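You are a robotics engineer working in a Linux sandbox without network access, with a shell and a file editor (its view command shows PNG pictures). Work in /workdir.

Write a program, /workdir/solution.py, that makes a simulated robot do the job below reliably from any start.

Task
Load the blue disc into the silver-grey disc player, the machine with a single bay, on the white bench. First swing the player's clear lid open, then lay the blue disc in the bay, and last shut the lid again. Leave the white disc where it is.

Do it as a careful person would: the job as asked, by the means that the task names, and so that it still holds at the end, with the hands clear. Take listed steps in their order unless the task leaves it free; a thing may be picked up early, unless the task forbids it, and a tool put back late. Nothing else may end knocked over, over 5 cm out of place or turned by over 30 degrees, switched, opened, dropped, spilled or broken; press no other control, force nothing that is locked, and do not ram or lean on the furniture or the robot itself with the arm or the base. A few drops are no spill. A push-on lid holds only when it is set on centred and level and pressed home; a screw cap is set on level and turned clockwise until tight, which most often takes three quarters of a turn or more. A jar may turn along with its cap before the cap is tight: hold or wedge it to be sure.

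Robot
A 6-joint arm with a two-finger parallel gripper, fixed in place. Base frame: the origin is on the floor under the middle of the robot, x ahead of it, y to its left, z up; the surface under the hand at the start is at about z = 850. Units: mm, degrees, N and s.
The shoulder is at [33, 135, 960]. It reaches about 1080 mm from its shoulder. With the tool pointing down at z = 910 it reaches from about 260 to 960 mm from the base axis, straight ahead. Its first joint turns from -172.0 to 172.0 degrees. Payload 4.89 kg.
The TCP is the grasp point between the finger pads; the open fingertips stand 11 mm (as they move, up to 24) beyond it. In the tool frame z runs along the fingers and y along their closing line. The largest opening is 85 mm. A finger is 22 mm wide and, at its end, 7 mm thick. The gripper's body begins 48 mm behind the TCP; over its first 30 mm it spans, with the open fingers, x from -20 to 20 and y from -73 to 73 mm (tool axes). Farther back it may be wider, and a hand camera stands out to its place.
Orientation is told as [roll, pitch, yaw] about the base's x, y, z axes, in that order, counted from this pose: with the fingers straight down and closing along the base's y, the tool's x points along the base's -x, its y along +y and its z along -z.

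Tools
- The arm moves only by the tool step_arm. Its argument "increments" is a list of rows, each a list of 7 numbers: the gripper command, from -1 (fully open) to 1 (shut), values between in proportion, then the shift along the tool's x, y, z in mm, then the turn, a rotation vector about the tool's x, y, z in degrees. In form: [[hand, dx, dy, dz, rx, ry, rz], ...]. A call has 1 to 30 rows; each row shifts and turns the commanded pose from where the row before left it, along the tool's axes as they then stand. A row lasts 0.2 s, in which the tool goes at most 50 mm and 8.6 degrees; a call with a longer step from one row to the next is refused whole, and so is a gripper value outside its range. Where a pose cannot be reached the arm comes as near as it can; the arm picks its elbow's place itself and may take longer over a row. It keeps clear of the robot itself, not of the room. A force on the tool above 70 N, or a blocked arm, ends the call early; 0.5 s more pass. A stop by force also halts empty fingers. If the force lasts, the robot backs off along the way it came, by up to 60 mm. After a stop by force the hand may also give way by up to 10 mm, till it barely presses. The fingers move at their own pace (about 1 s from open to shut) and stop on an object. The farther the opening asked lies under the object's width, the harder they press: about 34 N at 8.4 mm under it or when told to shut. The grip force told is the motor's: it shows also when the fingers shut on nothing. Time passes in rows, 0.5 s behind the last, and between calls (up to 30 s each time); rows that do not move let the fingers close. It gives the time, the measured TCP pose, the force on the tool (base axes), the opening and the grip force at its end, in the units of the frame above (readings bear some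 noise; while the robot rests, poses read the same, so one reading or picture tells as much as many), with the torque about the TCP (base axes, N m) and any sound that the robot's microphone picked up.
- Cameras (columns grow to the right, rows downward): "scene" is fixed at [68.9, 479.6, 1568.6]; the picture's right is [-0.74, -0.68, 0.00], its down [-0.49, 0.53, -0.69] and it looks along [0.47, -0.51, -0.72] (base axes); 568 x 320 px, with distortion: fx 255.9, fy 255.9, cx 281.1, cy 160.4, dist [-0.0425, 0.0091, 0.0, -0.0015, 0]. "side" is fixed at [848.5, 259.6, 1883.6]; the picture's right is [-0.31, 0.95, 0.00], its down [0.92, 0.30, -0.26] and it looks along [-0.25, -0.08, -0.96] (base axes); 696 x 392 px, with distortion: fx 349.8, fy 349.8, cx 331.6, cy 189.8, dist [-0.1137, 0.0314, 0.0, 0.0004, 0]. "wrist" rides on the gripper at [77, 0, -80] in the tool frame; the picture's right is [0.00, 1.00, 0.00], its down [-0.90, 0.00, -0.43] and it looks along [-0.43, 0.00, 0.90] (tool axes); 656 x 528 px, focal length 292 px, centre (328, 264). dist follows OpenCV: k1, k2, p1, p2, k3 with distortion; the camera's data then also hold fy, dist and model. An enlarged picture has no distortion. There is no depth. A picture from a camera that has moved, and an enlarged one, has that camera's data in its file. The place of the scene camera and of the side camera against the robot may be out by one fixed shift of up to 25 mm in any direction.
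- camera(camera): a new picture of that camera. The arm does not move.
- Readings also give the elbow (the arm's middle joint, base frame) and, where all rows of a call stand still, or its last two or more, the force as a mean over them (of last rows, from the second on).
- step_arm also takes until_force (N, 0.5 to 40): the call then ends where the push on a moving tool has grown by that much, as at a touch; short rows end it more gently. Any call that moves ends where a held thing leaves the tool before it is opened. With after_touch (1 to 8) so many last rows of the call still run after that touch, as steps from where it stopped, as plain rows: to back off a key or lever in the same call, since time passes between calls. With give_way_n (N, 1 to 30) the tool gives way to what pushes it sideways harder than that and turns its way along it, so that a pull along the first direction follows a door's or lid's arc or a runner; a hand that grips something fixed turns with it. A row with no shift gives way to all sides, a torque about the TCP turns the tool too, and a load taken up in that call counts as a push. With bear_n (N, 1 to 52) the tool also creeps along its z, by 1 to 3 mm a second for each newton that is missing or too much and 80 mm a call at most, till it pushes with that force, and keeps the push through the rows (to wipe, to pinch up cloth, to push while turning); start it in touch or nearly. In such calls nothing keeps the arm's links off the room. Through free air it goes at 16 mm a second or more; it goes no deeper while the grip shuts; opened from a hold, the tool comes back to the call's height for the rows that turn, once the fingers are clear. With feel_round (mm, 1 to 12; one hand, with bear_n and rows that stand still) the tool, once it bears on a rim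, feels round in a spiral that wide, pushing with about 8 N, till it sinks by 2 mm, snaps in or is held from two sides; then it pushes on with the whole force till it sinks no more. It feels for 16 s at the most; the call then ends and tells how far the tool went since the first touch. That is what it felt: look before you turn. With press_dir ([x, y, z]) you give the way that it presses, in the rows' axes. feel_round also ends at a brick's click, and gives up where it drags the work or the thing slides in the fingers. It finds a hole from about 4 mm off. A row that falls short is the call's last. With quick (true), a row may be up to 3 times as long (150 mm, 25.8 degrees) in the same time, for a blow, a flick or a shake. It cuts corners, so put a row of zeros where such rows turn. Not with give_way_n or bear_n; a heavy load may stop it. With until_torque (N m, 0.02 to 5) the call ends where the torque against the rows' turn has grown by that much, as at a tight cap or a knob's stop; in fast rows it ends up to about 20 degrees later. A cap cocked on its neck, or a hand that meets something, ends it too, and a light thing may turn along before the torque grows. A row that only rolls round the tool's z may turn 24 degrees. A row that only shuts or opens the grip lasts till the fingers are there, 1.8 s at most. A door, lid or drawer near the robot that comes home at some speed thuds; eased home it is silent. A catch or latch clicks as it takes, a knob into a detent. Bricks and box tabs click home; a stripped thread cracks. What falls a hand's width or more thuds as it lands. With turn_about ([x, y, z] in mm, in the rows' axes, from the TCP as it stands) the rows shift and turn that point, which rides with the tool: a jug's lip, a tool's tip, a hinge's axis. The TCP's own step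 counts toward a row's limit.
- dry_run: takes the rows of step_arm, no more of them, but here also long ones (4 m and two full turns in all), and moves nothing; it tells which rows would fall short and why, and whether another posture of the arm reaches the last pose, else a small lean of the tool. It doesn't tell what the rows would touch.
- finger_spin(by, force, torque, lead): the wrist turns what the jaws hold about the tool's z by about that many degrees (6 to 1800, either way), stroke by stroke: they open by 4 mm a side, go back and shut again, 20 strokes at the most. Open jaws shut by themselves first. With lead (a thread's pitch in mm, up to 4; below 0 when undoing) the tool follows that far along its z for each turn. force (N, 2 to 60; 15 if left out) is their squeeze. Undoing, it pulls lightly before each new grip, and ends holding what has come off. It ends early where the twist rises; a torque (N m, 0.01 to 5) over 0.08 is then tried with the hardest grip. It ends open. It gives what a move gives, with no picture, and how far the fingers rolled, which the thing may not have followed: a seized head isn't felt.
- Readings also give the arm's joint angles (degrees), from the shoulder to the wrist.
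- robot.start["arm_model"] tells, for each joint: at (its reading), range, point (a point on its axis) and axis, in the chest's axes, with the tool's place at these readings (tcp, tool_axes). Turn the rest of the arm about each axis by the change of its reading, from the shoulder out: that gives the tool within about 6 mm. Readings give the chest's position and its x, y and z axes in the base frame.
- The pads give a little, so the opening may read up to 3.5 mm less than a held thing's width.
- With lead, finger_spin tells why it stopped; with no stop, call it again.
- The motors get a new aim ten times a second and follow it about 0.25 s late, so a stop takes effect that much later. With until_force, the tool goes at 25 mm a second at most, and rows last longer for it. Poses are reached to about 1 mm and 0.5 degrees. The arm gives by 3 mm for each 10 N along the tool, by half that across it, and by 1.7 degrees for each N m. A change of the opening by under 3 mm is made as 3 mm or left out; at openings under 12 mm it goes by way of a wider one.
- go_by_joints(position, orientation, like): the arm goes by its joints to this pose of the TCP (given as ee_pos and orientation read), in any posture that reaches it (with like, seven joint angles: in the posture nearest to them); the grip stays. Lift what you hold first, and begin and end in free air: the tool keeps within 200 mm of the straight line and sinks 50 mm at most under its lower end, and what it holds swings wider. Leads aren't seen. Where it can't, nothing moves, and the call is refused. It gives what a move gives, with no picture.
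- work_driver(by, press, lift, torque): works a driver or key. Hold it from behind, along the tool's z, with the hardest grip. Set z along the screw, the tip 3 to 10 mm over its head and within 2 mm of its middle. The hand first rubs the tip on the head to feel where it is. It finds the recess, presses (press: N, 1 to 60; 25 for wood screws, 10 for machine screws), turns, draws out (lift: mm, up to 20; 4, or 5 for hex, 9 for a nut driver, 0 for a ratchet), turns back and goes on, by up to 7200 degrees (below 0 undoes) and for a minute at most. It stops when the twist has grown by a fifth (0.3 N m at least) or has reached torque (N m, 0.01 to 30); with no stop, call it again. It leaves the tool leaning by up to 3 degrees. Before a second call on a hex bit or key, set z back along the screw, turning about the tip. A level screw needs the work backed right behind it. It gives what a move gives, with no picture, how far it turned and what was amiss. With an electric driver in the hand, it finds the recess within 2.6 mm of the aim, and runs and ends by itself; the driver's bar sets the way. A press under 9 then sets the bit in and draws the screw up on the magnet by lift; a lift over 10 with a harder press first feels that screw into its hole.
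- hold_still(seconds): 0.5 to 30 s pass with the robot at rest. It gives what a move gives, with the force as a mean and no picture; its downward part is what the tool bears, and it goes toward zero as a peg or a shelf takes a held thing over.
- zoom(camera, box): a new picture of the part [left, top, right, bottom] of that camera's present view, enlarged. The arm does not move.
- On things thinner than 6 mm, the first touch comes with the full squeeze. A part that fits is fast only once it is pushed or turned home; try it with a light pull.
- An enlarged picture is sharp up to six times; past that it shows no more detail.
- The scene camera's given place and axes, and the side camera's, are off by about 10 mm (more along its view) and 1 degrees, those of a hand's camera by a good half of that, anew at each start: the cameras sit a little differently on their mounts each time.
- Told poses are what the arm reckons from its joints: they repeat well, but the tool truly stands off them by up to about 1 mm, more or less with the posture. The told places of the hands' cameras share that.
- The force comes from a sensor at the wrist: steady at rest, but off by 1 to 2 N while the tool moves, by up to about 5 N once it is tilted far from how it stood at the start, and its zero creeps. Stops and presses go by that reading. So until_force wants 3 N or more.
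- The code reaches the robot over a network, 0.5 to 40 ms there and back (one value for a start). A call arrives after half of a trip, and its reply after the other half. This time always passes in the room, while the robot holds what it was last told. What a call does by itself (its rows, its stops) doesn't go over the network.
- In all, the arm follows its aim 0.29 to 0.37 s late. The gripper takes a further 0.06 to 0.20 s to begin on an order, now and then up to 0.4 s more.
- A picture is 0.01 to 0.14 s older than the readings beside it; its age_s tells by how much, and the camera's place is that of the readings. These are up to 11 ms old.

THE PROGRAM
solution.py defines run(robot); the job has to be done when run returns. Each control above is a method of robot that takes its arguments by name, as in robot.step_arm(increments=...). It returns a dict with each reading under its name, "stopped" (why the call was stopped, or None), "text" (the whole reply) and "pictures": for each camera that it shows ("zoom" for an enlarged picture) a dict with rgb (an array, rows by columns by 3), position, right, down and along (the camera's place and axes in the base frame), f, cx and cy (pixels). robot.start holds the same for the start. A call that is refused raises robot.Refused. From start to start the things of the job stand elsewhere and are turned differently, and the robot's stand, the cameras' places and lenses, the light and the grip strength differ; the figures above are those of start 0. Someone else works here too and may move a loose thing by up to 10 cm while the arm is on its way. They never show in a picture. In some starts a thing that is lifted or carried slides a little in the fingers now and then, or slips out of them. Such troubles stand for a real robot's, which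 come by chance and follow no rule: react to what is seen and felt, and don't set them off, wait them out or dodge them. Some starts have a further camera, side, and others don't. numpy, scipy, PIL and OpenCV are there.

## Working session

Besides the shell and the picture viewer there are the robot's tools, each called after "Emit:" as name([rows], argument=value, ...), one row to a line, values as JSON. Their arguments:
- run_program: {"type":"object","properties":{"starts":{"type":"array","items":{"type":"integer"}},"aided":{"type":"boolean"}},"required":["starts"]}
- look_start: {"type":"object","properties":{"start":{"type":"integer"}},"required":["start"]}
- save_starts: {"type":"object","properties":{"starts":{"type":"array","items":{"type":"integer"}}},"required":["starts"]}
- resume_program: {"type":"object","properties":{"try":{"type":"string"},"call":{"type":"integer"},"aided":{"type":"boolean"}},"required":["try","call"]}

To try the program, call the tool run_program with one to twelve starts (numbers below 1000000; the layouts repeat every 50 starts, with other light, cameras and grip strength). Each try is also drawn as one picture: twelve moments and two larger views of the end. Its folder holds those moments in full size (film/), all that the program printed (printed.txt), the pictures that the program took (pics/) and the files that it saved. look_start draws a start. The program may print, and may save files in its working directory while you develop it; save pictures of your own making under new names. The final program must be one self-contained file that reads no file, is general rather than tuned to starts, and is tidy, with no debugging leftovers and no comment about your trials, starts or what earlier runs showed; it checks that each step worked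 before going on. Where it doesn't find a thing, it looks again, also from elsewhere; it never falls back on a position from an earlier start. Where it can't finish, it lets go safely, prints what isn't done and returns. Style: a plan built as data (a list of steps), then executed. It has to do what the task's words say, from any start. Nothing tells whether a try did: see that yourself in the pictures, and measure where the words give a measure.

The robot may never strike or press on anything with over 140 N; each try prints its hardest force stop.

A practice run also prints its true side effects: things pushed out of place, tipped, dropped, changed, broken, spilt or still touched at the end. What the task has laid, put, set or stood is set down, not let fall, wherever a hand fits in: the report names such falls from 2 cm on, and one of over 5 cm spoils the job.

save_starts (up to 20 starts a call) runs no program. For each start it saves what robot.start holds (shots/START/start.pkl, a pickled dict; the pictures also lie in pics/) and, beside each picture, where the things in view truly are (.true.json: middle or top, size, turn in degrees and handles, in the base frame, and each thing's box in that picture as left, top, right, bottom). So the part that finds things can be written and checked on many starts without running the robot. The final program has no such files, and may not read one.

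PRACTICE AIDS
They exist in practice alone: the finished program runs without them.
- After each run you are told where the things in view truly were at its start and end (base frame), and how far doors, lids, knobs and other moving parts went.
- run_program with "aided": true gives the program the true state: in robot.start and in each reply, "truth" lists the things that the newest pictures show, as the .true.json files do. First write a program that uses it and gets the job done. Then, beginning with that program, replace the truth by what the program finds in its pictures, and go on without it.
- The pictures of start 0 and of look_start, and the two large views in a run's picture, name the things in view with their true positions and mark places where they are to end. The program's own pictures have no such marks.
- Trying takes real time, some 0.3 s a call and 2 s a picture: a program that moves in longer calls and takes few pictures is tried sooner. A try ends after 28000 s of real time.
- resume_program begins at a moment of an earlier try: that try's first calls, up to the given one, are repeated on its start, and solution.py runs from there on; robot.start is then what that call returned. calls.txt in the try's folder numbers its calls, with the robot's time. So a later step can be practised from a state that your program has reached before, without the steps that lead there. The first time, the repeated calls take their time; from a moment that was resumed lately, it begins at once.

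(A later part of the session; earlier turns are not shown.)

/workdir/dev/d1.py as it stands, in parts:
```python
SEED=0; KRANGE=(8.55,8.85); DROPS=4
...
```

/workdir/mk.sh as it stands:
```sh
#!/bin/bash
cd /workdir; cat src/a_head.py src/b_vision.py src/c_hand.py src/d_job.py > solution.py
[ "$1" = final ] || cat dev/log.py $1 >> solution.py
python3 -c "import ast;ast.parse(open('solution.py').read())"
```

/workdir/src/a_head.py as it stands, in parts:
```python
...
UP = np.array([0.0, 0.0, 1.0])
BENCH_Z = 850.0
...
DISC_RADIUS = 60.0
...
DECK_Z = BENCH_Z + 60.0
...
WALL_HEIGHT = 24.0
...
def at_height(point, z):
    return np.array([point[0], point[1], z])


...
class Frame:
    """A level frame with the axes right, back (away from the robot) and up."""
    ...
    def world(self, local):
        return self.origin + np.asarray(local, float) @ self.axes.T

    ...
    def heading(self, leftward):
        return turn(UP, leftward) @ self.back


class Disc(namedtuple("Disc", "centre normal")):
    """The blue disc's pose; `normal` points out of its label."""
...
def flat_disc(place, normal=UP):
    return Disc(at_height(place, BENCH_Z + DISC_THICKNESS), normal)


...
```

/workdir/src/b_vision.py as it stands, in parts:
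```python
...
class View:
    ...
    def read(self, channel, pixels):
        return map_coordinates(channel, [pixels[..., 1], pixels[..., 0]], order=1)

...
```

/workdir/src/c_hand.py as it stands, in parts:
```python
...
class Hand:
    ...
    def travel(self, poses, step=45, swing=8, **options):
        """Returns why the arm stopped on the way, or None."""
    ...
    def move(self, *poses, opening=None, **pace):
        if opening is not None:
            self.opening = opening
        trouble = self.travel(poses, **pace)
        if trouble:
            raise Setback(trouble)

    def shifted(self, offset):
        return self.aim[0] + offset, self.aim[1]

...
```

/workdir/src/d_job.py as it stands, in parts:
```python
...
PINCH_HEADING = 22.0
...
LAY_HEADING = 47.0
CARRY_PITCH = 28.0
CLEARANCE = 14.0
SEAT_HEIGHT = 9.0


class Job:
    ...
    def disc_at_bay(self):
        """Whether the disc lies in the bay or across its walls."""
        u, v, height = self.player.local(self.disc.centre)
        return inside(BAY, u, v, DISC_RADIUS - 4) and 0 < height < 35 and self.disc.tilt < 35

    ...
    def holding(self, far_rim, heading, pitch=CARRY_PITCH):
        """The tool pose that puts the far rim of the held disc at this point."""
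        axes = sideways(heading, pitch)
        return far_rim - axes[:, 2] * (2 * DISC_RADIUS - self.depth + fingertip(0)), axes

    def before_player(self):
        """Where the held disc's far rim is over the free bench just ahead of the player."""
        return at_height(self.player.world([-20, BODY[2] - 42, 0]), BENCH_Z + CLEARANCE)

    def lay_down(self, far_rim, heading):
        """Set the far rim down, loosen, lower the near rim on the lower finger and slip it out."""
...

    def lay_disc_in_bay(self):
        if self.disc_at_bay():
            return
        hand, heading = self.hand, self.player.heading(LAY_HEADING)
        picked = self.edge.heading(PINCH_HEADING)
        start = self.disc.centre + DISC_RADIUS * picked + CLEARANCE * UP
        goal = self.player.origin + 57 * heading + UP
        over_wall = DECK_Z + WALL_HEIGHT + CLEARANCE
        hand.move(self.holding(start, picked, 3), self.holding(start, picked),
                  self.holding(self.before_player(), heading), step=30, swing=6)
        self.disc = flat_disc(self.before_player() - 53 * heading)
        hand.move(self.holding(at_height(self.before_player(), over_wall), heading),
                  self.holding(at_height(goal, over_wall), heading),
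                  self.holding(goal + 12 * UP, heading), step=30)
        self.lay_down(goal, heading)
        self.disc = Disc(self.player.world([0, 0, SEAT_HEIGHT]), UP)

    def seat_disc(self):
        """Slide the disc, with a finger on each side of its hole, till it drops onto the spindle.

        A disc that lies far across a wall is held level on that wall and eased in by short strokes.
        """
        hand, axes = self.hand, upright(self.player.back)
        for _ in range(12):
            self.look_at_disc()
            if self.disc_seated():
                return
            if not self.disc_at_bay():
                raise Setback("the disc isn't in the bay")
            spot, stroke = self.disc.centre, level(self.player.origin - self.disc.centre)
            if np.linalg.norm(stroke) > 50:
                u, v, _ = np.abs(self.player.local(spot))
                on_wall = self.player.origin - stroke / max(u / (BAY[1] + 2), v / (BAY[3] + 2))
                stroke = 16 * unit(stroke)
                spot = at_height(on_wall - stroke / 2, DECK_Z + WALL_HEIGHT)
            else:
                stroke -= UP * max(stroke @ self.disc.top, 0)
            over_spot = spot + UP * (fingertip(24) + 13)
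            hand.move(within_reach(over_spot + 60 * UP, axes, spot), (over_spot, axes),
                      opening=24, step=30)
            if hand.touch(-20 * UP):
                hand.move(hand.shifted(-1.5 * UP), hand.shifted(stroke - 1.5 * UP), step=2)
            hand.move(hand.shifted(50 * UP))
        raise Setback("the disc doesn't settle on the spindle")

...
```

View /workdir/runs/028_start82/film.png

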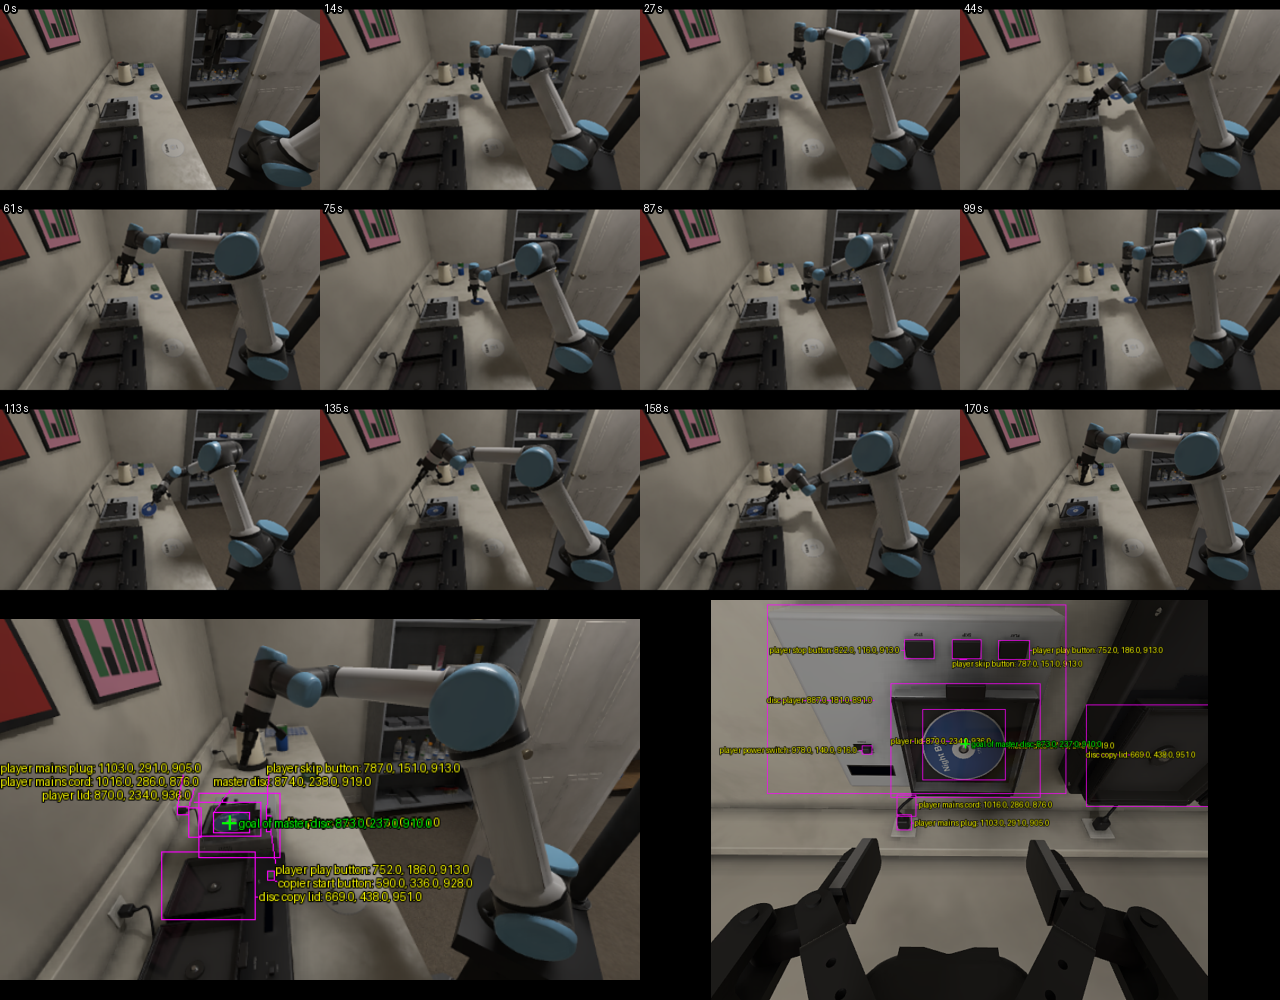

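```bash
cd /workdir && awk 'length>100 {print FILENAME": "FNR": "length}' src/*.py; python3 -m pyflakes solution.py 2>&1 | head; cat dev/drop.py; cat dev/res.py; cat dev/log.py
```

```text
src/b_vision.py: 87: 103
src/b_vision.py: 164: 104
src/b_vision.py: 243: 103
src/b_vision.py: 249: 102
src/b_vision.py: 328: 102
src/d_job.py: 71: 101
src/d_job.py: 106: 106
src/d_job.py: 199: 103
src/d_job.py: 244: 104
python3.13: No module named pyflakes

# ================= dev: deliberate drops to exercise the recovery
_D={'left':DROPS if 'DROPS' in globals() else 4,'at':None,'rng':None}
_tr=Hand.travel
def _travel(self,poses,step=45,swing=8,**o):
    if _D['at'] is None: return _tr(self,poses,step,swing,**o)
    rows=self.rows_through(poses,step,swing)
    if int(_D['at'])>=len(rows):
        _D['at']-=len(rows); return _tr(self,poses,step,swing,**o)
    k=_D['at']; _D['at']=None; f=k-int(k); rows=rows[:int(k)+1]; rows[-1]=[rows[-1][0]]+[x*f for x in rows[-1][1:]]
    self.note(self.robot.step_arm(increments=rows))
    self.note(self.robot.step_arm(increments=[[0.4,0,0,0,0,0,0]]*2))
    self.note(self.robot.step_arm(increments=[[0.4,0,0,-120,0,0,0],[0.4,0,0,0,0,0,0]],quick=True))
    self.grip(0); self.aim=self.tcp
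    t=None
    for c in ('wrist','scene','side'):
        try: t=t or {x['name']:x for x in self.robot.camera(camera=c).get('truth') or []}.get('master disc')
        except Exception: pass
    j=_D['job']
    print('DROP',_D['k'],t and (j.player.local(t['centre']).round(),t['tilt']),'gap',self.gap)
    return 'dropped'
Hand.travel=_travel
_lay=Job.lay_disc_in_bay
def lay_disc_in_bay(j):
    _D['job']=j
    if _D['rng'] is None: _D['rng']=np.random.default_rng(int(j.mount[0]*1000)%10000+SEED)
    if _D['left']>0 and not j.disc_at_bay():
        _D['left']-=1; _D['arm']=True
    _lay(j)
_mv=Hand.move
def _move(self,*poses,**kw):
    if _D.get('arm') and len(poses)==3 and kw=={'step':30}:
        _D['arm']=False; _D['k']=_D['at']=round(_D['rng'].uniform(*KRANGE),1)
    _mv(self,*poses,**kw)
Hand.move=_move
PLAN=[s._replace(action=lay_disc_in_bay,tries=12) if s.action is _lay else s for s in PLAN]

# ================= dev: resume with injected state
def run(robot):
    job=Job(robot); job.mount=np.array(MOUNT); job.player=Frame(PLAYER,-45); job.edge=Frame(at_height(job.player.world([0,-440,0]),BENCH_Z),-45)
    job.disc=flat_disc(job.player.world([20,-228,0])); job.disc_was_held=True
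    job.hand.opening=job.hand.gap
    try: BODY_(job)
    finally: print(_LOG[-1])


# ================= dev logging (not part of the final program)
import pickle as _pk
_S={'n':0,'T':{}}
_U=np.array([1,-1,0])/2**.5; _V=np.array([1,1,0])/2**.5
def _b(p): p=np.asarray(p,float); return np.round([p@_U,p@_V,p[2]],1)
def _picture(self,mount):
    self.note(self.robot.step_arm(increments=[self.row()]))
    d=self.robot.camera(camera="wrist"); p=dict(d["pictures"]["wrist"])
    _S['T']={t['name']:t for t in d.get('truth') or []}
    p.update(truth=d.get('truth'),tp=self.tcp[0],tR=self.tcp[1],gap=self.gap,mount=mount)
    ok,jp=cv2.imencode('.png',p['rgb']); q=dict(p); q['rgb']=jp
    _S['n']+=1; _pk.dump(q,open('w%03d.pkl'%_S['n'],'wb'))
    return View(p,self.tcp,self.gap,mount)
Hand.picture=_picture
_LOG=[]
def _wrap(name,after):
    f=getattr(Job,name)
    def g(self,*a,**k):
        r=f(self,*a,**k); after(self); return r
    g.__name__=name; setattr(Job,name,g)
def _lp(j):
    T=_S['T']; s='w%d lid %s'%(_S['n'],j.lid_angle)
    if 'player bay' in T: s+=' (%s) err %s'%(T.get('player lid',{}).get('now'),_b(j.player.origin-T['player bay']['top'])[:2])
    _LOG.append(s)
def _ld(j):
    T=_S['T']; s='w%d disc %s tilt %.1f'%(_S['n'],j.player.local(j.disc.centre).round(1),j.disc.tilt)
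    if 'master disc' in T: s+=' err %s'%_b(j.disc.centre-T['master disc']['centre'])
    _LOG.append(s)
    if not j.disc.on_bench and not j.disc_seated(): print(s)
_wrap('look_at_player',_lp); _wrap('look_at_disc',_ld)
_wrap('true_up_camera',lambda j:_LOG.append('mount %s'%j.mount.round(1)))
_wrap('find_edge',lambda j:_LOG.append('edge %.1f %.1f'%(j.player.local(j.edge.origin)[1],j.edge.yaw)))
PLAN=[s._replace(action=getattr(Job,s.action.__name__),take_up_at=getattr(Job,s.take_up_at.__name__)) for s in PLAN]
_lg=Job.let_go
def _let_go(j):
    _LOG.append('SETBACK t=%s tcp %s gap %s'%(j.hand.reply['time_s'],_b(j.hand.tcp[0]),j.hand.gap))
    print('   t',j.hand.reply['time_s'],'tcp',j.player and j.player.local(j.hand.tcp[0]).round()); _lg(j)
Job.let_go=_let_go
_run=run
def run(robot):
    try: _run(robot)
    finally: open('log.txt','w').write('\n'.join(_LOG)+'\n')
```

```bash
cd /workdir && cat > dev/off.py <<'P'

# ================= dev: take the disc off its believed place in the fingers
_O={'n':0}
_pu=Job.pick_up_disc
def pick_up_disc(j):
    if _O['n']==0 and not j.disc_at_bay():
        _O['n']=1
        rng=np.random.default_rng(int(abs(j.mount[0])*1000)%10000+SEED)
        h=j.edge.heading(PINCH_HEADING); left=np.cross(UP,h)
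        a,b=rng.uniform(8,19),rng.uniform(-26,20)
        print('OFFSET along %.0f left %.0f'%(a,b))
        cd=j.confirm_disc; j.confirm_disc=lambda:None
        j.disc=flat_disc(j.disc.centre-a*h-b*left)
        _e=j.edge; j.edge=Frame(_e.origin+_e.back*((-a*h-b*left)@_e.back),_e.yaw)
        try: _pu(j)
        finally: j.confirm_disc=cd; j.edge=_e
    else: _pu(j)
PLAN=[s._replace(action=pick_up_disc) if s.action is _pu else s for s in PLAN]
P
(echo "SEED=1"; cat dev/off.py) > dev/d1.py; ./mk.sh dev/d1.py && echo ok
```

```text
ok
```

Emit:
run_program(starts=[83,84,85,86,87,88,89,100,101,102], aided=true)

```text
start 83: the program ran to its end; ended at 223 s after 148 calls; force stops 0; side effects: none; picture: runs/029_start83/film.png
truly, at the start (base frame, mm): player lid middle [799.0, 234.0, 936.0], turned to -0.0 degrees (shut 0.0, open 100.0); master disc middle [575.0, -17.0, 851.0], turned 75.0 degrees; player bay top [802.0, 237.0, 910.0], turned -45.0 degrees; copier power switch middle [357.0, 494.0, 931.0], slid to 0.0 (shut 0.0, open 14.0); disc master lid middle [466.0, 570.0, 951.0], turned to -0.0 degrees (shut 0.0, open 100.0); copier start button middle [520.0, 336.0, 928.0], slid to -0.0 (shut 0.0, open 3.0); desk fan vanes middle [186.0, 776.0, 1115.0], turned to 0.0 degrees (shut 0.0, open 180.0); disc copier middle [505.0, 477.0, 898.0], turned -45.0 degrees; blank disc middle [364.0, 223.0, 851.0], turned -45.0 degrees; disc copy lid middle [598.0, 438.0, 951.0], turned to -0.0 degrees (shut 0.0, open 100.0)
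truly, at the end (base frame, mm): player lid middle [805.0, 245.0, 936.0], turned to -0.0 degrees (shut 0.0, open 100.0); master disc middle [808.0, 248.0, 919.0], turned 128.0 degrees; player bay top [808.0, 248.0, 910.0], turned -47.0 degrees; player skip button middle [720.0, 164.0, 913.0], slid to -0.0 (shut 0.0, open 3.0); player stop button middle [754.0, 127.0, 913.0], slid to -0.0 (shut 0.0, open 3.0); player play button middle [685.0, 200.0, 913.0], slid to -0.0 (shut 0.0, open 3.0); disc player middle [821.0, 191.0, 891.0], turned -47.0 degrees; player power switch middle [910.0, 147.0, 916.0], slid to 0.0 (shut 0.0, open 14.0); player mains cord middle [950.0, 289.0, 875.0]; copier start button middle [520.0, 336.0, 928.0], slid to -0.0 (shut 0.0, open 3.0); disc copy lid middle [598.0, 438.0, 951.0], turned to -0.0 degrees (shut 0.0, open 100.0); player mains plug middle [1033.0, 291.0, 905.0], turned -45.0 degrees
truly, parts that move: player lid turns from 0 (shut) to 100 (open) degrees: -0 at the start, -0 to 100 on the way, -0 at the end; copier power switch slides from 0 (shut) to 14 (open) mm: 0 at the start, 0 to 0 on the way, 0 at the end; disc master lid turns from 0 (shut) to 100 (open) degrees: -0 at the start, -0 to -0 on the way, -0 at the end; copier start button slides from 0 (shut) to 3 (open) mm: -0 at the start, -0 to -0 on the way, -0 at the end; desk fan vanes turns from 0 (shut) to 180 (open) degrees: 0 at the start, 0 to 0 on the way, 0 at the end; disc copy lid turns from 0 (shut) to 100 (open) degrees: -0 at the start, -0 to -0 on the way, -0 at the end; player skip button slides from 0 (shut) to 3 (open) mm: -0 at the start, -0 to -0 on the way, -0 at the end; player stop button slides from 0 (shut) to 3 (open) mm: -0 at the start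, -0 to -0 on the way, -0 at the end
OFFSET along 17 left -25
Could not lay the disc in the bay: the disc didn't come down where it should
   t 101.5 tcp [ 37. -35.  64.]
The blue disc is in the player and the lid is shut.

start 84: the program ran to its end; ended at 180 s after 120 calls; force stops 0; side effects: none; picture: runs/029_start84/film.png
truly, at the start (base frame, mm): player lid middle [870.0, 234.0, 936.0], turned to -0.0 degrees (shut 0.0, open 100.0); master disc middle [810.0, -100.0, 851.0], turned -22.0 degrees; player bay top [873.0, 237.0, 910.0], turned -45.0 degrees
truly, at the end (base frame, mm): player lid middle [870.0, 234.0, 936.0], turned to -0.0 degrees (shut 0.0, open 100.0); master disc middle [874.0, 236.0, 919.0], turned 3.0 degrees; player bay top [873.0, 237.0, 910.0], turned -45.0 degrees; player skip button middle [787.0, 151.0, 913.0], slid to -0.0 (shut 0.0, open 3.0); player stop button middle [822.0, 115.0, 913.0], slid to -0.0 (shut 0.0, open 3.0); player play button middle [752.0, 186.0, 913.0], slid to -0.0 (shut 0.0, open 3.0); disc player middle [887.0, 180.0, 891.0], turned -45.0 degrees; player power switch middle [978.0, 139.0, 916.0], slid to 0.0 (shut 0.0, open 14.0); player mains cord middle [1016.0, 285.0, 876.0]; copier start button middle [590.0, 336.0, 928.0], slid to -0.0 (shut 0.0, open 3.0); disc copy lid middle [669.0, 438.0, 951.0], turned to -0.0 degrees (shut 0.0, open 100.0); player mains plug middle [1104.0, 290.0, 905.0], turned -45.0 degrees
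truly, parts that move: player lid turns from 0 (shut) to 100 (open) degrees: -0 at the start, -0 to 95.1 on the way, -0 at the end; player stop button slides from 0 (shut) to 3 (open) mm: -0 at the start, -0 to -0 on the way, -0 at the end; player skip button slides from 0 (shut) to 3 (open) mm: -0 at the start, -0 to -0 on the way, -0 at the end; player play button slides from 0 (shut) to 3 (open) mm: -0 at the start, -0 to -0 on the way, -0 at the end; player power switch slides from 0 (shut) to 14 (open) mm: 0 at the start, 0 to 0 on the way, 0 at the end; store bench second drawer slides from 0 (shut) to 360 (open) mm: 0 at the start, 0 to 0 on the way, 0 at the end; store bench third drawer slides from 0 (shut) to 360 (open) mm: 0 at the start, 0 to 0 on the way, 0 at the end; copier start button slides from 0 (shut) to 3 (open) mm: -0 at the start, -0 to -0 on the way, -0 at the end
OFFSET along 13 left -4
w20 disc [-5.6 12.3 10.2] tilt 10.7 err [ 0.   0.3 -0.8]
The blue disc is in the player and the lid is shut.

start 85: the program ran to its end; ended at 185 s after 118 calls; force stops 0; side effects: none; picture: runs/029_start85/film.png
truly, at the start (base frame, mm): player lid middle [835.0, 198.0, 936.0], turned to -0.0 degrees (shut 0.0, open 100.0); master disc middle [829.0, -147.0, 851.0], turned -131.0 degrees; player bay top [838.0, 202.0, 910.0], turned -45.0 degrees
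truly, at the end (base frame, mm): player lid middle [835.0, 199.0, 936.0], turned to -0.0 degrees (shut 0.0, open 100.0); master disc middle [839.0, 201.0, 919.0], turned -112.0 degrees; player bay top [838.0, 202.0, 910.0], turned -45.0 degrees; player skip button middle [752.0, 115.0, 913.0], slid to -0.0 (shut 0.0, open 3.0); player stop button middle [787.0, 80.0, 913.0], slid to -0.0 (shut 0.0, open 3.0); player play button middle [716.0, 151.0, 913.0], slid to -0.0 (shut 0.0, open 3.0); disc player middle [852.0, 145.0, 891.0], turned -45.0 degrees; player power switch middle [943.0, 104.0, 916.0], slid to 0.0 (shut 0.0, open 14.0); player mains cord middle [981.0, 250.0, 876.0]; copier start button middle [555.0, 301.0, 928.0], slid to -0.0 (shut 0.0, open 3.0); disc copy lid middle [633.0, 403.0, 951.0], turned to -0.0 degrees (shut 0.0, open 100.0); player mains plug middle [1068.0, 255.0, 905.0], turned -45.0 degrees
truly, parts that move: player lid turns from 0 (shut) to 100 (open) degrees: -0 at the start, -0 to 95.8 on the way, -0 at the end; player stop button slides from 0 (shut) to 3 (open) mm: -0 at the start, -0 to -0 on the way, -0 at the end; player skip button slides from 0 (shut) to 3 (open) mm: -0 at the start, -0 to -0 on the way, -0 at the end; player play button slides from 0 (shut) to 3 (open) mm: -0 at the start, -0 to -0 on the way, -0 at the end; player power switch slides from 0 (shut) to 14 (open) mm: 0 at the start, 0 to 0 on the way, 0 at the end; store bench third drawer slides from 0 (shut) to 360 (open) mm: 0 at the start, 0 to 0 on the way, 0 at the end; store bench second drawer slides from 0 (shut) to 360 (open) mm: 0 at the start, 0 to 0 on the way, 0 at the end; copier start button slides from 0 (shut) to 3 (open) mm: -0 at the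 start, -0 to -0 on the way, -0 at the end
OFFSET along 13 left 12
w20 disc [-20.1  15.5   8.8] tilt 8.8 err [-0.2  1.3 -1.2]
w21 disc [-6.1  1.  11. ] tilt 10.6 err [-0.4  1.2 -1. ]
The blue disc is in the player and the lid is shut.

start 86: the program ran to its end; ended at 182 s after 120 calls; force stops 0; side effects: none; picture: runs/029_start86/film.png
truly, at the start (base frame, mm): player lid middle [835.0, 199.0, 936.0], turned to -0.0 degrees (shut 0.0, open 100.0); master disc middle [519.0, 54.0, 851.0], turned 100.0 degrees; player bay top [838.0, 202.0, 910.0], turned -45.0 degrees; copier start button middle [555.0, 301.0, 928.0], slid to -0.0 (shut 0.0, open 3.0); copier power switch middle [392.0, 459.0, 931.0], slid to 0.0 (shut 0.0, open 14.0); blank disc middle [399.0, 188.0, 851.0], turned -45.0 degrees; disc copy lid middle [633.0, 403.0, 951.0], turned to -0.0 degrees (shut 0.0, open 100.0); disc copier middle [541.0, 442.0, 898.0], turned -45.0 degrees; disc master lid middle [502.0, 535.0, 951.0], turned to -0.0 degrees (shut 0.0, open 100.0); player play button middle [716.0, 151.0, 913.0], slid to -0.0 (shut 0.0, open 3.0)
truly, at the end (base frame, mm): player lid middle [835.0, 199.0, 936.0], turned to -0.0 degrees (shut 0.0, open 100.0); master disc middle [838.0, 202.0, 919.0], turned 126.0 degrees; player bay top [838.0, 202.0, 910.0], turned -45.0 degrees; player skip button middle [752.0, 116.0, 913.0], slid to -0.0 (shut 0.0, open 3.0); player stop button middle [787.0, 80.0, 913.0], slid to -0.0 (shut 0.0, open 3.0); player play button middle [716.0, 151.0, 913.0], slid to -0.0 (shut 0.0, open 3.0); disc player middle [852.0, 145.0, 891.0], turned -45.0 degrees; player power switch middle [943.0, 104.0, 916.0],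 slid to 0.0 (shut 0.0, open 14.0); player mains cord middle [981.0, 250.0, 876.0]; copier start button middle [555.0, 301.0, 928.0], slid to -0.0 (shut 0.0, open 3.0); disc copy lid middle [633.0, 403.0, 951.0], turned to -0.0 degrees (shut 0.0, open 100.0); player mains plug middle [1068.0, 255.0, 905.0], turned -45.0 degrees
truly, parts that move: player lid turns from 0 (shut) to 100 (open) degrees: -0 at the start, -0 to 95.1 on the way, -0 at the end; copier start button slides from 0 (shut) to 3 (open) mm: -0 at the start, -0 to -0 on the way, -0 at the end; copier power switch slides from 0 (shut) to 14 (open) mm: 0 at the start, 0 to 0 on the way, 0 at the end; disc copy lid turns from 0 (shut) to 100 (open) degrees: -0 at the start, -0 to -0 on the way, -0 at the end; disc master lid turns from 0 (shut) to 100 (open) degrees: -0 at the start, -0 to -0 on the way, -0 at the end; player play button slides from 0 (shut) to 3 (open) mm: -0 at the start, -0 to -0 on the way, -0 at the end; player skip button slides from 0 (shut) to 3 (open) mm: -0 at the start, -0 to -0 on the way, -0 at the end; player stop button slides from 0 (shut) to 3 (open) mm: -0 at the start, -0 to -0 on the way, -0 at the end
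OFFSET along 13 left 0
w20 disc [-9.3  9.  10.3] tilt 10.5 err [-0.1  0.6 -0.7]
The blue disc is in the player and the lid is shut.

start 87: the program ran to its end; ended at 243 s after 157 calls; force stops 0; side effects: none; picture: runs/029_start87/film.png
truly, at the start (base frame, mm): player lid middle [835.0, 269.0, 936.0], turned to -0.0 degrees (shut 0.0, open 100.0); master disc middle [843.0, -105.0, 851.0], turned 22.0 degrees; player bay top [838.0, 272.0, 910.0], turned -45.0 degrees; copier start button middle [555.0, 371.0, 928.0], slid to -0.0 (shut 0.0, open 3.0); blank disc middle [400.0, 258.0, 851.0], turned -45.0 degrees; player play button middle [716.0, 221.0, 913.0], slid to -0.0 (shut 0.0, open 3.0); player skip button middle [752.0, 186.0, 913.0], slid to -0.0 (shut 0.0, open 3.0)
truly, at the end (base frame, mm): player lid middle [835.0, 269.0, 936.0], turned to -0.0 degrees (shut 0.0, open 100.0); master disc middle [839.0, 272.0, 919.0], turned 73.0 degrees; player bay top [838.0, 272.0, 910.0], turned -45.0 degrees; player skip button middle [752.0, 186.0, 913.0], slid to -0.0 (shut 0.0, open 3.0); player stop button middle [787.0, 151.0, 913.0], slid to -0.0 (shut 0.0, open 3.0); player play button middle [716.0, 221.0, 913.0], slid to -0.0 (shut 0.0, open 3.0); disc player middle [852.0, 216.0, 891.0], turned -45.0 degrees; player power switch middle [943.0, 175.0, 916.0], slid to -0.0 (shut 0.0, open 14.0); player mains cord middle [981.0, 321.0, 876.0]; copier start button middle [555.0, 371.0, 928.0], slid to -0.0 (shut 0.0, open 3.0); disc copy lid middle [633.0, 474.0, 951.0], turned to -0.0 degrees (shut 0.0, open 100.0); player mains plug middle [1068.0, 326.0, 905.0], turned -45.0 degrees
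truly, parts that move: player lid turns from 0 (shut) to 100 (open) degrees: -0 at the start, -0 to 98.2 on the way, -0 at the end; copier start button slides from 0 (shut) to 3 (open) mm: -0 at the start, -0 to -0 on the way, -0 at the end; player play button slides from 0 (shut) to 3 (open) mm: -0 at the start, -0 to -0 on the way, -0 at the end; player skip button slides from 0 (shut) to 3 (open) mm: -0 at the start, -0 to -0 on the way, -0 at the end; player stop button slides from 0 (shut) to 3 (open) mm: -0 at the start, -0 to -0 on the way, -0 at the end; player power switch slides from 0 (shut) to 14 (open) mm: 0 at the start, 0 to 0 on the way, -0 at the end; store bench second drawer slides from 0 (shut) to 360 (open) mm: 0 at the start, 0 to 0 on the way, 0 at the end; store bench third drawer slides from 0 (shut) to 360 (open) mm: 0 at the start, 0 to 0 on the way, 0 at the end
OFFSET along 8 left -21
Could not lay the disc in the bay: the disc didn't come down where it should
   t 120.1 tcp [ 32. -32.  70.]
The blue disc is in the player and the lid is shut.

start 88: the program ran to its end; ended at 234 s after 154 calls; force stops 0; side effects: none; picture: runs/029_start88/film.png
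truly, at the start (base frame, mm): player lid middle [870.0, 234.0, 936.0], turned to -0.0 degrees (shut 0.0, open 100.0); master disc middle [649.0, 24.0, 851.0], turned 72.0 degrees; player bay top [873.0, 237.0, 910.0], turned -45.0 degrees; blank disc middle [435.0, 223.0, 851.0], turned -45.0 degrees
truly, at the end (base frame, mm): player lid middle [871.0, 236.0, 936.0], turned to -0.0 degrees (shut 0.0, open 100.0); master disc middle [874.0, 239.0, 919.0], turned 123.0 degrees; player bay top [874.0, 239.0, 910.0], turned -45.0 degrees; player skip button middle [787.0, 153.0, 913.0], slid to -0.0 (shut 0.0, open 3.0); player stop button middle [823.0, 118.0, 913.0], slid to -0.0 (shut 0.0, open 3.0); player play button middle [752.0, 189.0, 913.0], slid to -0.0 (shut 0.0, open 3.0); disc player middle [888.0, 182.0, 891.0], turned -45.0 degrees; player power switch middle [978.0, 141.0, 916.0], slid to 0.0 (shut 0.0, open 14.0); player mains cord middle [1017.0, 286.0, 875.0]; copier start button middle [590.0, 336.0, 928.0], slid to -0.0 (shut 0.0, open 3.0); disc copy lid middle [669.0, 438.0, 951.0], turned to -0.0 degrees (shut 0.0, open 100.0); player mains plug middle [1103.0, 291.0, 905.0], turned -45.0 degrees
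truly, parts that move: player lid turns from 0 (shut) to 100 (open) degrees: -0 at the start, -0 to 100 on the way, -0 at the end; player skip button slides from 0 (shut) to 3 (open) mm: -0 at the start, -0 to -0 on the way, -0 at the end; player play button slides from 0 (shut) to 3 (open) mm: -0 at the start, -0 to -0 on the way, -0 at the end; player stop button slides from 0 (shut) to 3 (open) mm: -0 at the start, -0 to -0 on the way, -0 at the end; copier start button slides from 0 (shut) to 3 (open) mm: -0 at the start, -0 to -0 on the way, -0 at the end; store bench second drawer slides from 0 (shut) to 360 (open) mm: 0 at the start, 0 to 0 on the way, 0 at the end; player power switch slides from 0 (shut) to 14 (open) mm: 0 at the start, 0 to 0 on the way, 0 at the end; disc copy lid turns from 0 (shut) to 100 (open) degrees: -0 at the start, -0 to -0 on the way, -0 at the end
OFFSET along 17 left -19
Could not lay the disc in the bay: the arm fell short of its aim
   t 103.7 tcp [ 39. -38.  73.]
w19 disc [ -15.  -199.8  -28.3] tilt 30.8 err [0.6 0.  0.7]
The blue disc is in the player and the lid is shut.

start 89: the program ran to its end; ended at 179 s after 125 calls; force stops 0; side effects: none; picture: runs/029_start89/film.png
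truly, at the start (base frame, mm): player lid middle [764.0, 269.0, 936.0], turned to -0.0 degrees (shut 0.0, open 100.0); master disc middle [519.0, 95.0, 851.0], turned -82.0 degrees; player bay top [767.0, 273.0, 910.0], turned -45.0 degrees; player play button middle [646.0, 222.0, 913.0], slid to -0.0 (shut 0.0, open 3.0); player skip button middle [681.0, 186.0, 913.0], slid to -0.0 (shut 0.0, open 3.0); copier start button middle [484.0, 371.0, 928.0], slid to -0.0 (shut 0.0, open 3.0); player stop button middle [716.0, 151.0, 913.0], slid to -0.0 (shut 0.0, open 3.0)
truly, at the end (base frame, mm): player lid middle [764.0, 269.0, 936.0], turned to -0.0 degrees (shut 0.0, open 100.0); master disc middle [768.0, 272.0, 919.0], turned -60.0 degrees; player bay top [767.0, 273.0, 910.0], turned -45.0 degrees; player skip button middle [681.0, 186.0, 913.0], slid to -0.0 (shut 0.0, open 3.0); player stop button middle [716.0, 151.0, 913.0], slid to -0.0 (shut 0.0, open 3.0); player play button middle [646.0, 222.0, 913.0], slid to -0.0 (shut 0.0, open 3.0); disc player middle [781.0, 216.0, 891.0], turned -45.0 degrees; player power switch middle [872.0, 175.0, 916.0], slid to 0.0 (shut 0.0, open 14.0); player mains cord middle [910.0, 321.0, 876.0]; copier start button middle [484.0, 371.0, 928.0], slid to -0.0 (shut 0.0, open 3.0); disc copy lid middle [562.0, 474.0, 951.0], turned to -0.0 degrees (shut 0.0, open 100.0); player mains plug middle [997.0, 326.0, 905.0], turned -45.0 degrees
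truly, parts that move: player lid turns from 0 (shut) to 100 (open) degrees: -0 at the start, -0 to 95.5 on the way, -0 at the end; player play button slides from 0 (shut) to 3 (open) mm: -0 at the start, -0 to -0 on the way, -0 at the end; player skip button slides from 0 (shut) to 3 (open) mm: -0 at the start, -0 to -0 on the way, -0 at the end; copier start button slides from 0 (shut) to 3 (open) mm: -0 at the start, -0 to -0 on the way, -0 at the end; player stop button slides from 0 (shut) to 3 (open) mm: -0 at the start, -0 to -0 on the way, -0 at the end; player power switch slides from 0 (shut) to 14 (open) mm: 0 at the start, 0 to 0 on the way, 0 at the end; store bench second drawer slides from 0 (shut) to 360 (open) mm: 0 at the start, 0 to 0 on the way, 0 at the end; disc copy lid turns from 0 (shut) to 100 (open) degrees: -0 at the start, -0 to -0 on the way, -0 at the end
OFFSET along 18 left 16
w20 disc [-31.2  15.3  16.1] tilt 6.6 err [-0.1  0.9 -0.9]
w21 disc [-19.4  10.3   9.4] tilt 9.5 err [-0.6  0.9 -0.6]
w22 disc [-5.4  2.1 11. ] tilt 10.7 err [ 0.1  0.5 -1. ]
The blue disc is in the player and the lid is shut.

start 100: the program ran to its end; ended at 218 s after 139 calls; force stops 0; side effects: none; picture: runs/029_start100/film.png
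truly, at the start (base frame, mm): player lid middle [870.0, 234.0, 936.0], turned to -0.0 degrees (shut 0.0, open 100.0); master disc middle [635.0, 89.0, 851.0], turned -23.0 degrees; player bay top [873.0, 237.0, 910.0], turned -45.0 degrees; copier power switch middle [428.0, 494.0, 931.0], slid to 0.0 (shut 0.0, open 14.0)
truly, at the end (base frame, mm): player lid middle [870.0, 234.0, 936.0], turned to -0.0 degrees (shut 0.0, open 100.0); master disc middle [874.0, 237.0, 919.0], turned 26.0 degrees; player bay top [873.0, 237.0, 910.0], turned -45.0 degrees; player skip button middle [787.0, 151.0, 913.0], slid to -0.0 (shut 0.0, open 3.0); player stop button middle [823.0, 115.0, 913.0], slid to -0.0 (shut 0.0, open 3.0); player play button middle [752.0, 186.0, 913.0], slid to -0.0 (shut 0.0, open 3.0); disc player middle [888.0, 180.0, 891.0], turned -45.0 degrees; player power switch middle [978.0, 139.0, 916.0], slid to 0.0 (shut 0.0, open 14.0); player mains cord middle [1017.0, 285.0, 876.0]; copier start button middle [590.0, 336.0, 928.0], slid to -0.0 (shut 0.0, open 3.0); disc copy lid middle [669.0, 438.0, 951.0], turned to -0.0 degrees (shut 0.0, open 100.0); player mains plug middle [1104.0, 290.0, 905.0], turned -45.0 degrees
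truly, parts that move: player lid turns from 0 (shut) to 100 (open) degrees: -0 at the start, -0 to 100 on the way, -0 at the end; copier power switch slides from 0 (shut) to 14 (open) mm: 0 at the start, 0 to 0 on the way, 0 at the end; player play button slides from 0 (shut) to 3 (open) mm: -0 at the start, -0 to -0 on the way, -0 at the end; player skip button slides from 0 (shut) to 3 (open) mm: -0 at the start, -0 to -0 on the way, -0 at the end; player stop button slides from 0 (shut) to 3 (open) mm: -0 at the start, -0 to -0 on the way, -0 at the end; copier start button slides from 0 (shut) to 3 (open) mm: -0 at the start, -0 to -0 on the way, -0 at the end; disc copy lid turns from 0 (shut) to 100 (open) degrees: -0 at the start, -0 to -0 on the way, -0 at the end; player power switch slides from 0 (shut) to 14 (open) mm: 0 at the start, 0 to 0 on the way, 0 at the end
OFFSET along 9 left -19
Could not lay the disc in the bay: the disc didn't come down where it should
   t 106.3 tcp [ 34. -34.  70.]
The blue disc is in the player and the lid is shut.

start 101: the program ran to its end; ended at 222 s after 148 calls; force stops 0; side effects: none; picture: runs/029_start101/film.png
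truly, at the start (base frame, mm): player lid middle [799.0, 234.0, 936.0], turned to -0.0 degrees (shut 0.0, open 100.0); master disc middle [501.0, 50.0, 851.0], turned 143.0 degrees; player bay top [802.0, 237.0, 910.0], turned -45.0 degrees; copier power switch middle [357.0, 494.0, 931.0], slid to 0.0 (shut 0.0, open 14.0)
truly, at the end (base frame, mm): player lid middle [800.0, 234.0, 936.0], turned to -0.0 degrees (shut 0.0, open 100.0); master disc middle [802.0, 237.0, 919.0], turned -152.0 degrees; player bay top [803.0, 237.0, 910.0], turned -45.0 degrees; player skip button middle [716.0, 151.0, 913.0], slid to -0.0 (shut 0.0, open 3.0); player stop button middle [752.0, 116.0, 913.0], slid to -0.0 (shut 0.0, open 3.0); player play button middle [681.0, 186.0, 913.0], slid to -0.0 (shut 0.0, open 3.0); disc player middle [817.0, 181.0, 891.0], turned -45.0 degrees; player power switch middle [907.0, 140.0, 916.0], slid to -0.0 (shut 0.0, open 14.0); player mains cord middle [946.0, 286.0, 876.0]; copier start button middle [520.0, 336.0, 928.0], slid to -0.0 (shut 0.0, open 3.0); disc copy lid middle [598.0, 438.0, 951.0], turned to -0.0 degrees (shut 0.0, open 100.0); player mains plug middle [1033.0, 291.0, 905.0], turned -45.0 degrees
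truly, parts that move: player lid turns from 0 (shut) to 100 (open) degrees: -0 at the start, -0 to 96.3 on the way, -0 at the end; copier power switch slides from 0 (shut) to 14 (open) mm: 0 at the start, 0 to 0 on the way, 0 at the end; player play button slides from 0 (shut) to 3 (open) mm: -0 at the start, -0 to -0 on the way, -0 at the end; player skip button slides from 0 (shut) to 3 (open) mm: -0 at the start, -0 to -0 on the way, -0 at the end; player stop button slides from 0 (shut) to 3 (open) mm: -0 at the start, -0 to -0 on the way, -0 at the end; copier start button slides from 0 (shut) to 3 (open) mm: -0 at the start, -0 to -0 on the way, -0 at the end; store bench second drawer slides from 0 (shut) to 360 (open) mm: 0 at the start, 0 to 0 on the way, 0 at the end; disc copy lid turns from 0 (shut) to 100 (open) degrees: -0 at the start, -0 to -0 on the way, -0 at the end
OFFSET along 14 left -25
Could not lay the disc in the bay: the disc didn't come down where it should
   t 113.4 tcp [ 37. -35.  63.]
The blue disc is in the player and the lid is shut.

start 102: the program ran to its end; ended at 216 s after 140 calls; force stops 0; side effects: none; picture: runs/029_start102/film.png
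truly, at the start (base frame, mm): player lid middle [799.0, 234.0, 936.0], turned to -0.0 degrees (shut 0.0, open 100.0); master disc middle [682.0, 12.0, 851.0], turned -141.0 degrees; player bay top [802.0, 237.0, 910.0], turned -45.0 degrees
truly, at the end (base frame, mm): player lid middle [799.0, 234.0, 936.0], turned to -0.0 degrees (shut 0.0, open 100.0); master disc middle [803.0, 237.0, 919.0], turned -89.0 degrees; player bay top [802.0, 237.0, 910.0], turned -45.0 degrees; player skip button middle [716.0, 151.0, 913.0], slid to -0.0 (shut 0.0, open 3.0); player stop button middle [752.0, 116.0, 913.0], slid to -0.0 (shut 0.0, open 3.0); player play button middle [681.0, 186.0, 913.0], slid to -0.0 (shut 0.0, open 3.0); disc player middle [817.0, 181.0, 891.0], turned -45.0 degrees; player power switch middle [907.0, 140.0, 916.0], slid to 0.0 (shut 0.0, open 14.0); player mains cord middle [946.0, 286.0, 876.0]; copier start button middle [520.0, 336.0, 928.0], slid to -0.0 (shut 0.0, open 3.0); disc copy lid middle [598.0, 438.0, 951.0], turned to -0.0 degrees (shut 0.0, open 100.0); player mains plug middle [1033.0, 291.0, 905.0], turned -45.0 degrees
truly, parts that move: player lid turns from 0 (shut) to 100 (open) degrees: -0 at the start, -0 to 97.4 on the way, -0 at the end; player stop button slides from 0 (shut) to 3 (open) mm: -0 at the start, -0 to -0 on the way, -0 at the end; player skip button slides from 0 (shut) to 3 (open) mm: -0 at the start, -0 to -0 on the way, -0 at the end; player play button slides from 0 (shut) to 3 (open) mm: -0 at the start, -0 to -0 on the way, -0 at the end; copier start button slides from 0 (shut) to 3 (open) mm: -0 at the start, -0 to -0 on the way, -0 at the end; player power switch slides from 0 (shut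) to 14 (open) mm: 0 at the start, 0 to 0 on the way, 0 at the end; store bench second drawer slides from 0 (shut) to 360 (open) mm: 0 at the start, 0 to 0 on the way, 0 at the end; disc copy lid turns from 0 (shut) to 100 (open) degrees: -0 at the start, -0 to -0 on the way, -0 at the end
OFFSET along 13 left -11
Could not lay the disc in the bay: the disc didn't come down where it should
   t 106.8 tcp [ 34. -32.  68.]
The blue disc is in the player and the lid is shut.
```

```bash
cd /workdir && cp -r src src_v2 && python3 - <<'P'
p='src/d_job.py'; s=open(p).read()
old=s[s.index("    def lay_disc_in_bay(self):"):s.index("    def seat_disc(self):")]
new='''    def lay_disc_in_bay(self):
        """Carry the disc in; the last stretch is felt out, as it may have slid in the fingers."""
        if self.disc_at_bay():
            return
        hand, heading = self.hand, self.player.heading(LAY_HEADING)
        picked = self.edge.heading(PINCH_HEADING)
        start = self.disc.centre + DISC_RADIUS * picked + CLEARANCE * UP
        goal = self.player.origin + 57 * heading + UP
        over_goal = at_height(goal, OVER_WALLS)
        hand.move(self.holding(start, picked, 3), self.holding(start, picked),
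                  self.holding(self.before_player(), heading), step=30, swing=6)
        self.disc = flat_disc(self.before_player() - 53 * heading)
        hand.move(self.holding(at_height(self.before_player(), OVER_WALLS), heading),
                  self.holding(over_goal - 30 * self.player.back, heading), step=30)
        hand.move(self.holding(over_goal, heading), step=5, until_force=4)
        self.lay_down(goal, heading)
        self.disc = Disc(self.player.world([0, 0, SEAT_HEIGHT]), UP)

'''
s=s.replace(old,new)
s=s.replace("CLEARANCE = 14.0\n","CLEARANCE = 14.0\nOVER_WALLS = DECK_Z + WALL_HEIGHT + CLEARANCE\n")
s=s.replace("BODY[2] - 42, 0]), BENCH_Z + CLEARANCE)","BODY[2] - 60, 0]), BENCH_Z + CLEARANCE)")
s=s.replace("""            over_wall = DECK_Z + WALL_HEIGHT + CLEARANCE
            hand.travel([hand.shifted(40 * UP), self.holding(at_height(spot, over_wall), heading),
                         self.holding(spot, heading)], step=30)
""","""            hand.travel([hand.shifted(40 * UP), self.holding(at_height(spot, OVER_WALLS), heading),
                         self.holding(spot, heading)], step=30)
""")
open(p,'w').write(s)
P
grep -n "over_wall" src/*.py; ./mk.sh dev/d1.py && echo ok
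```

```text
ok
```

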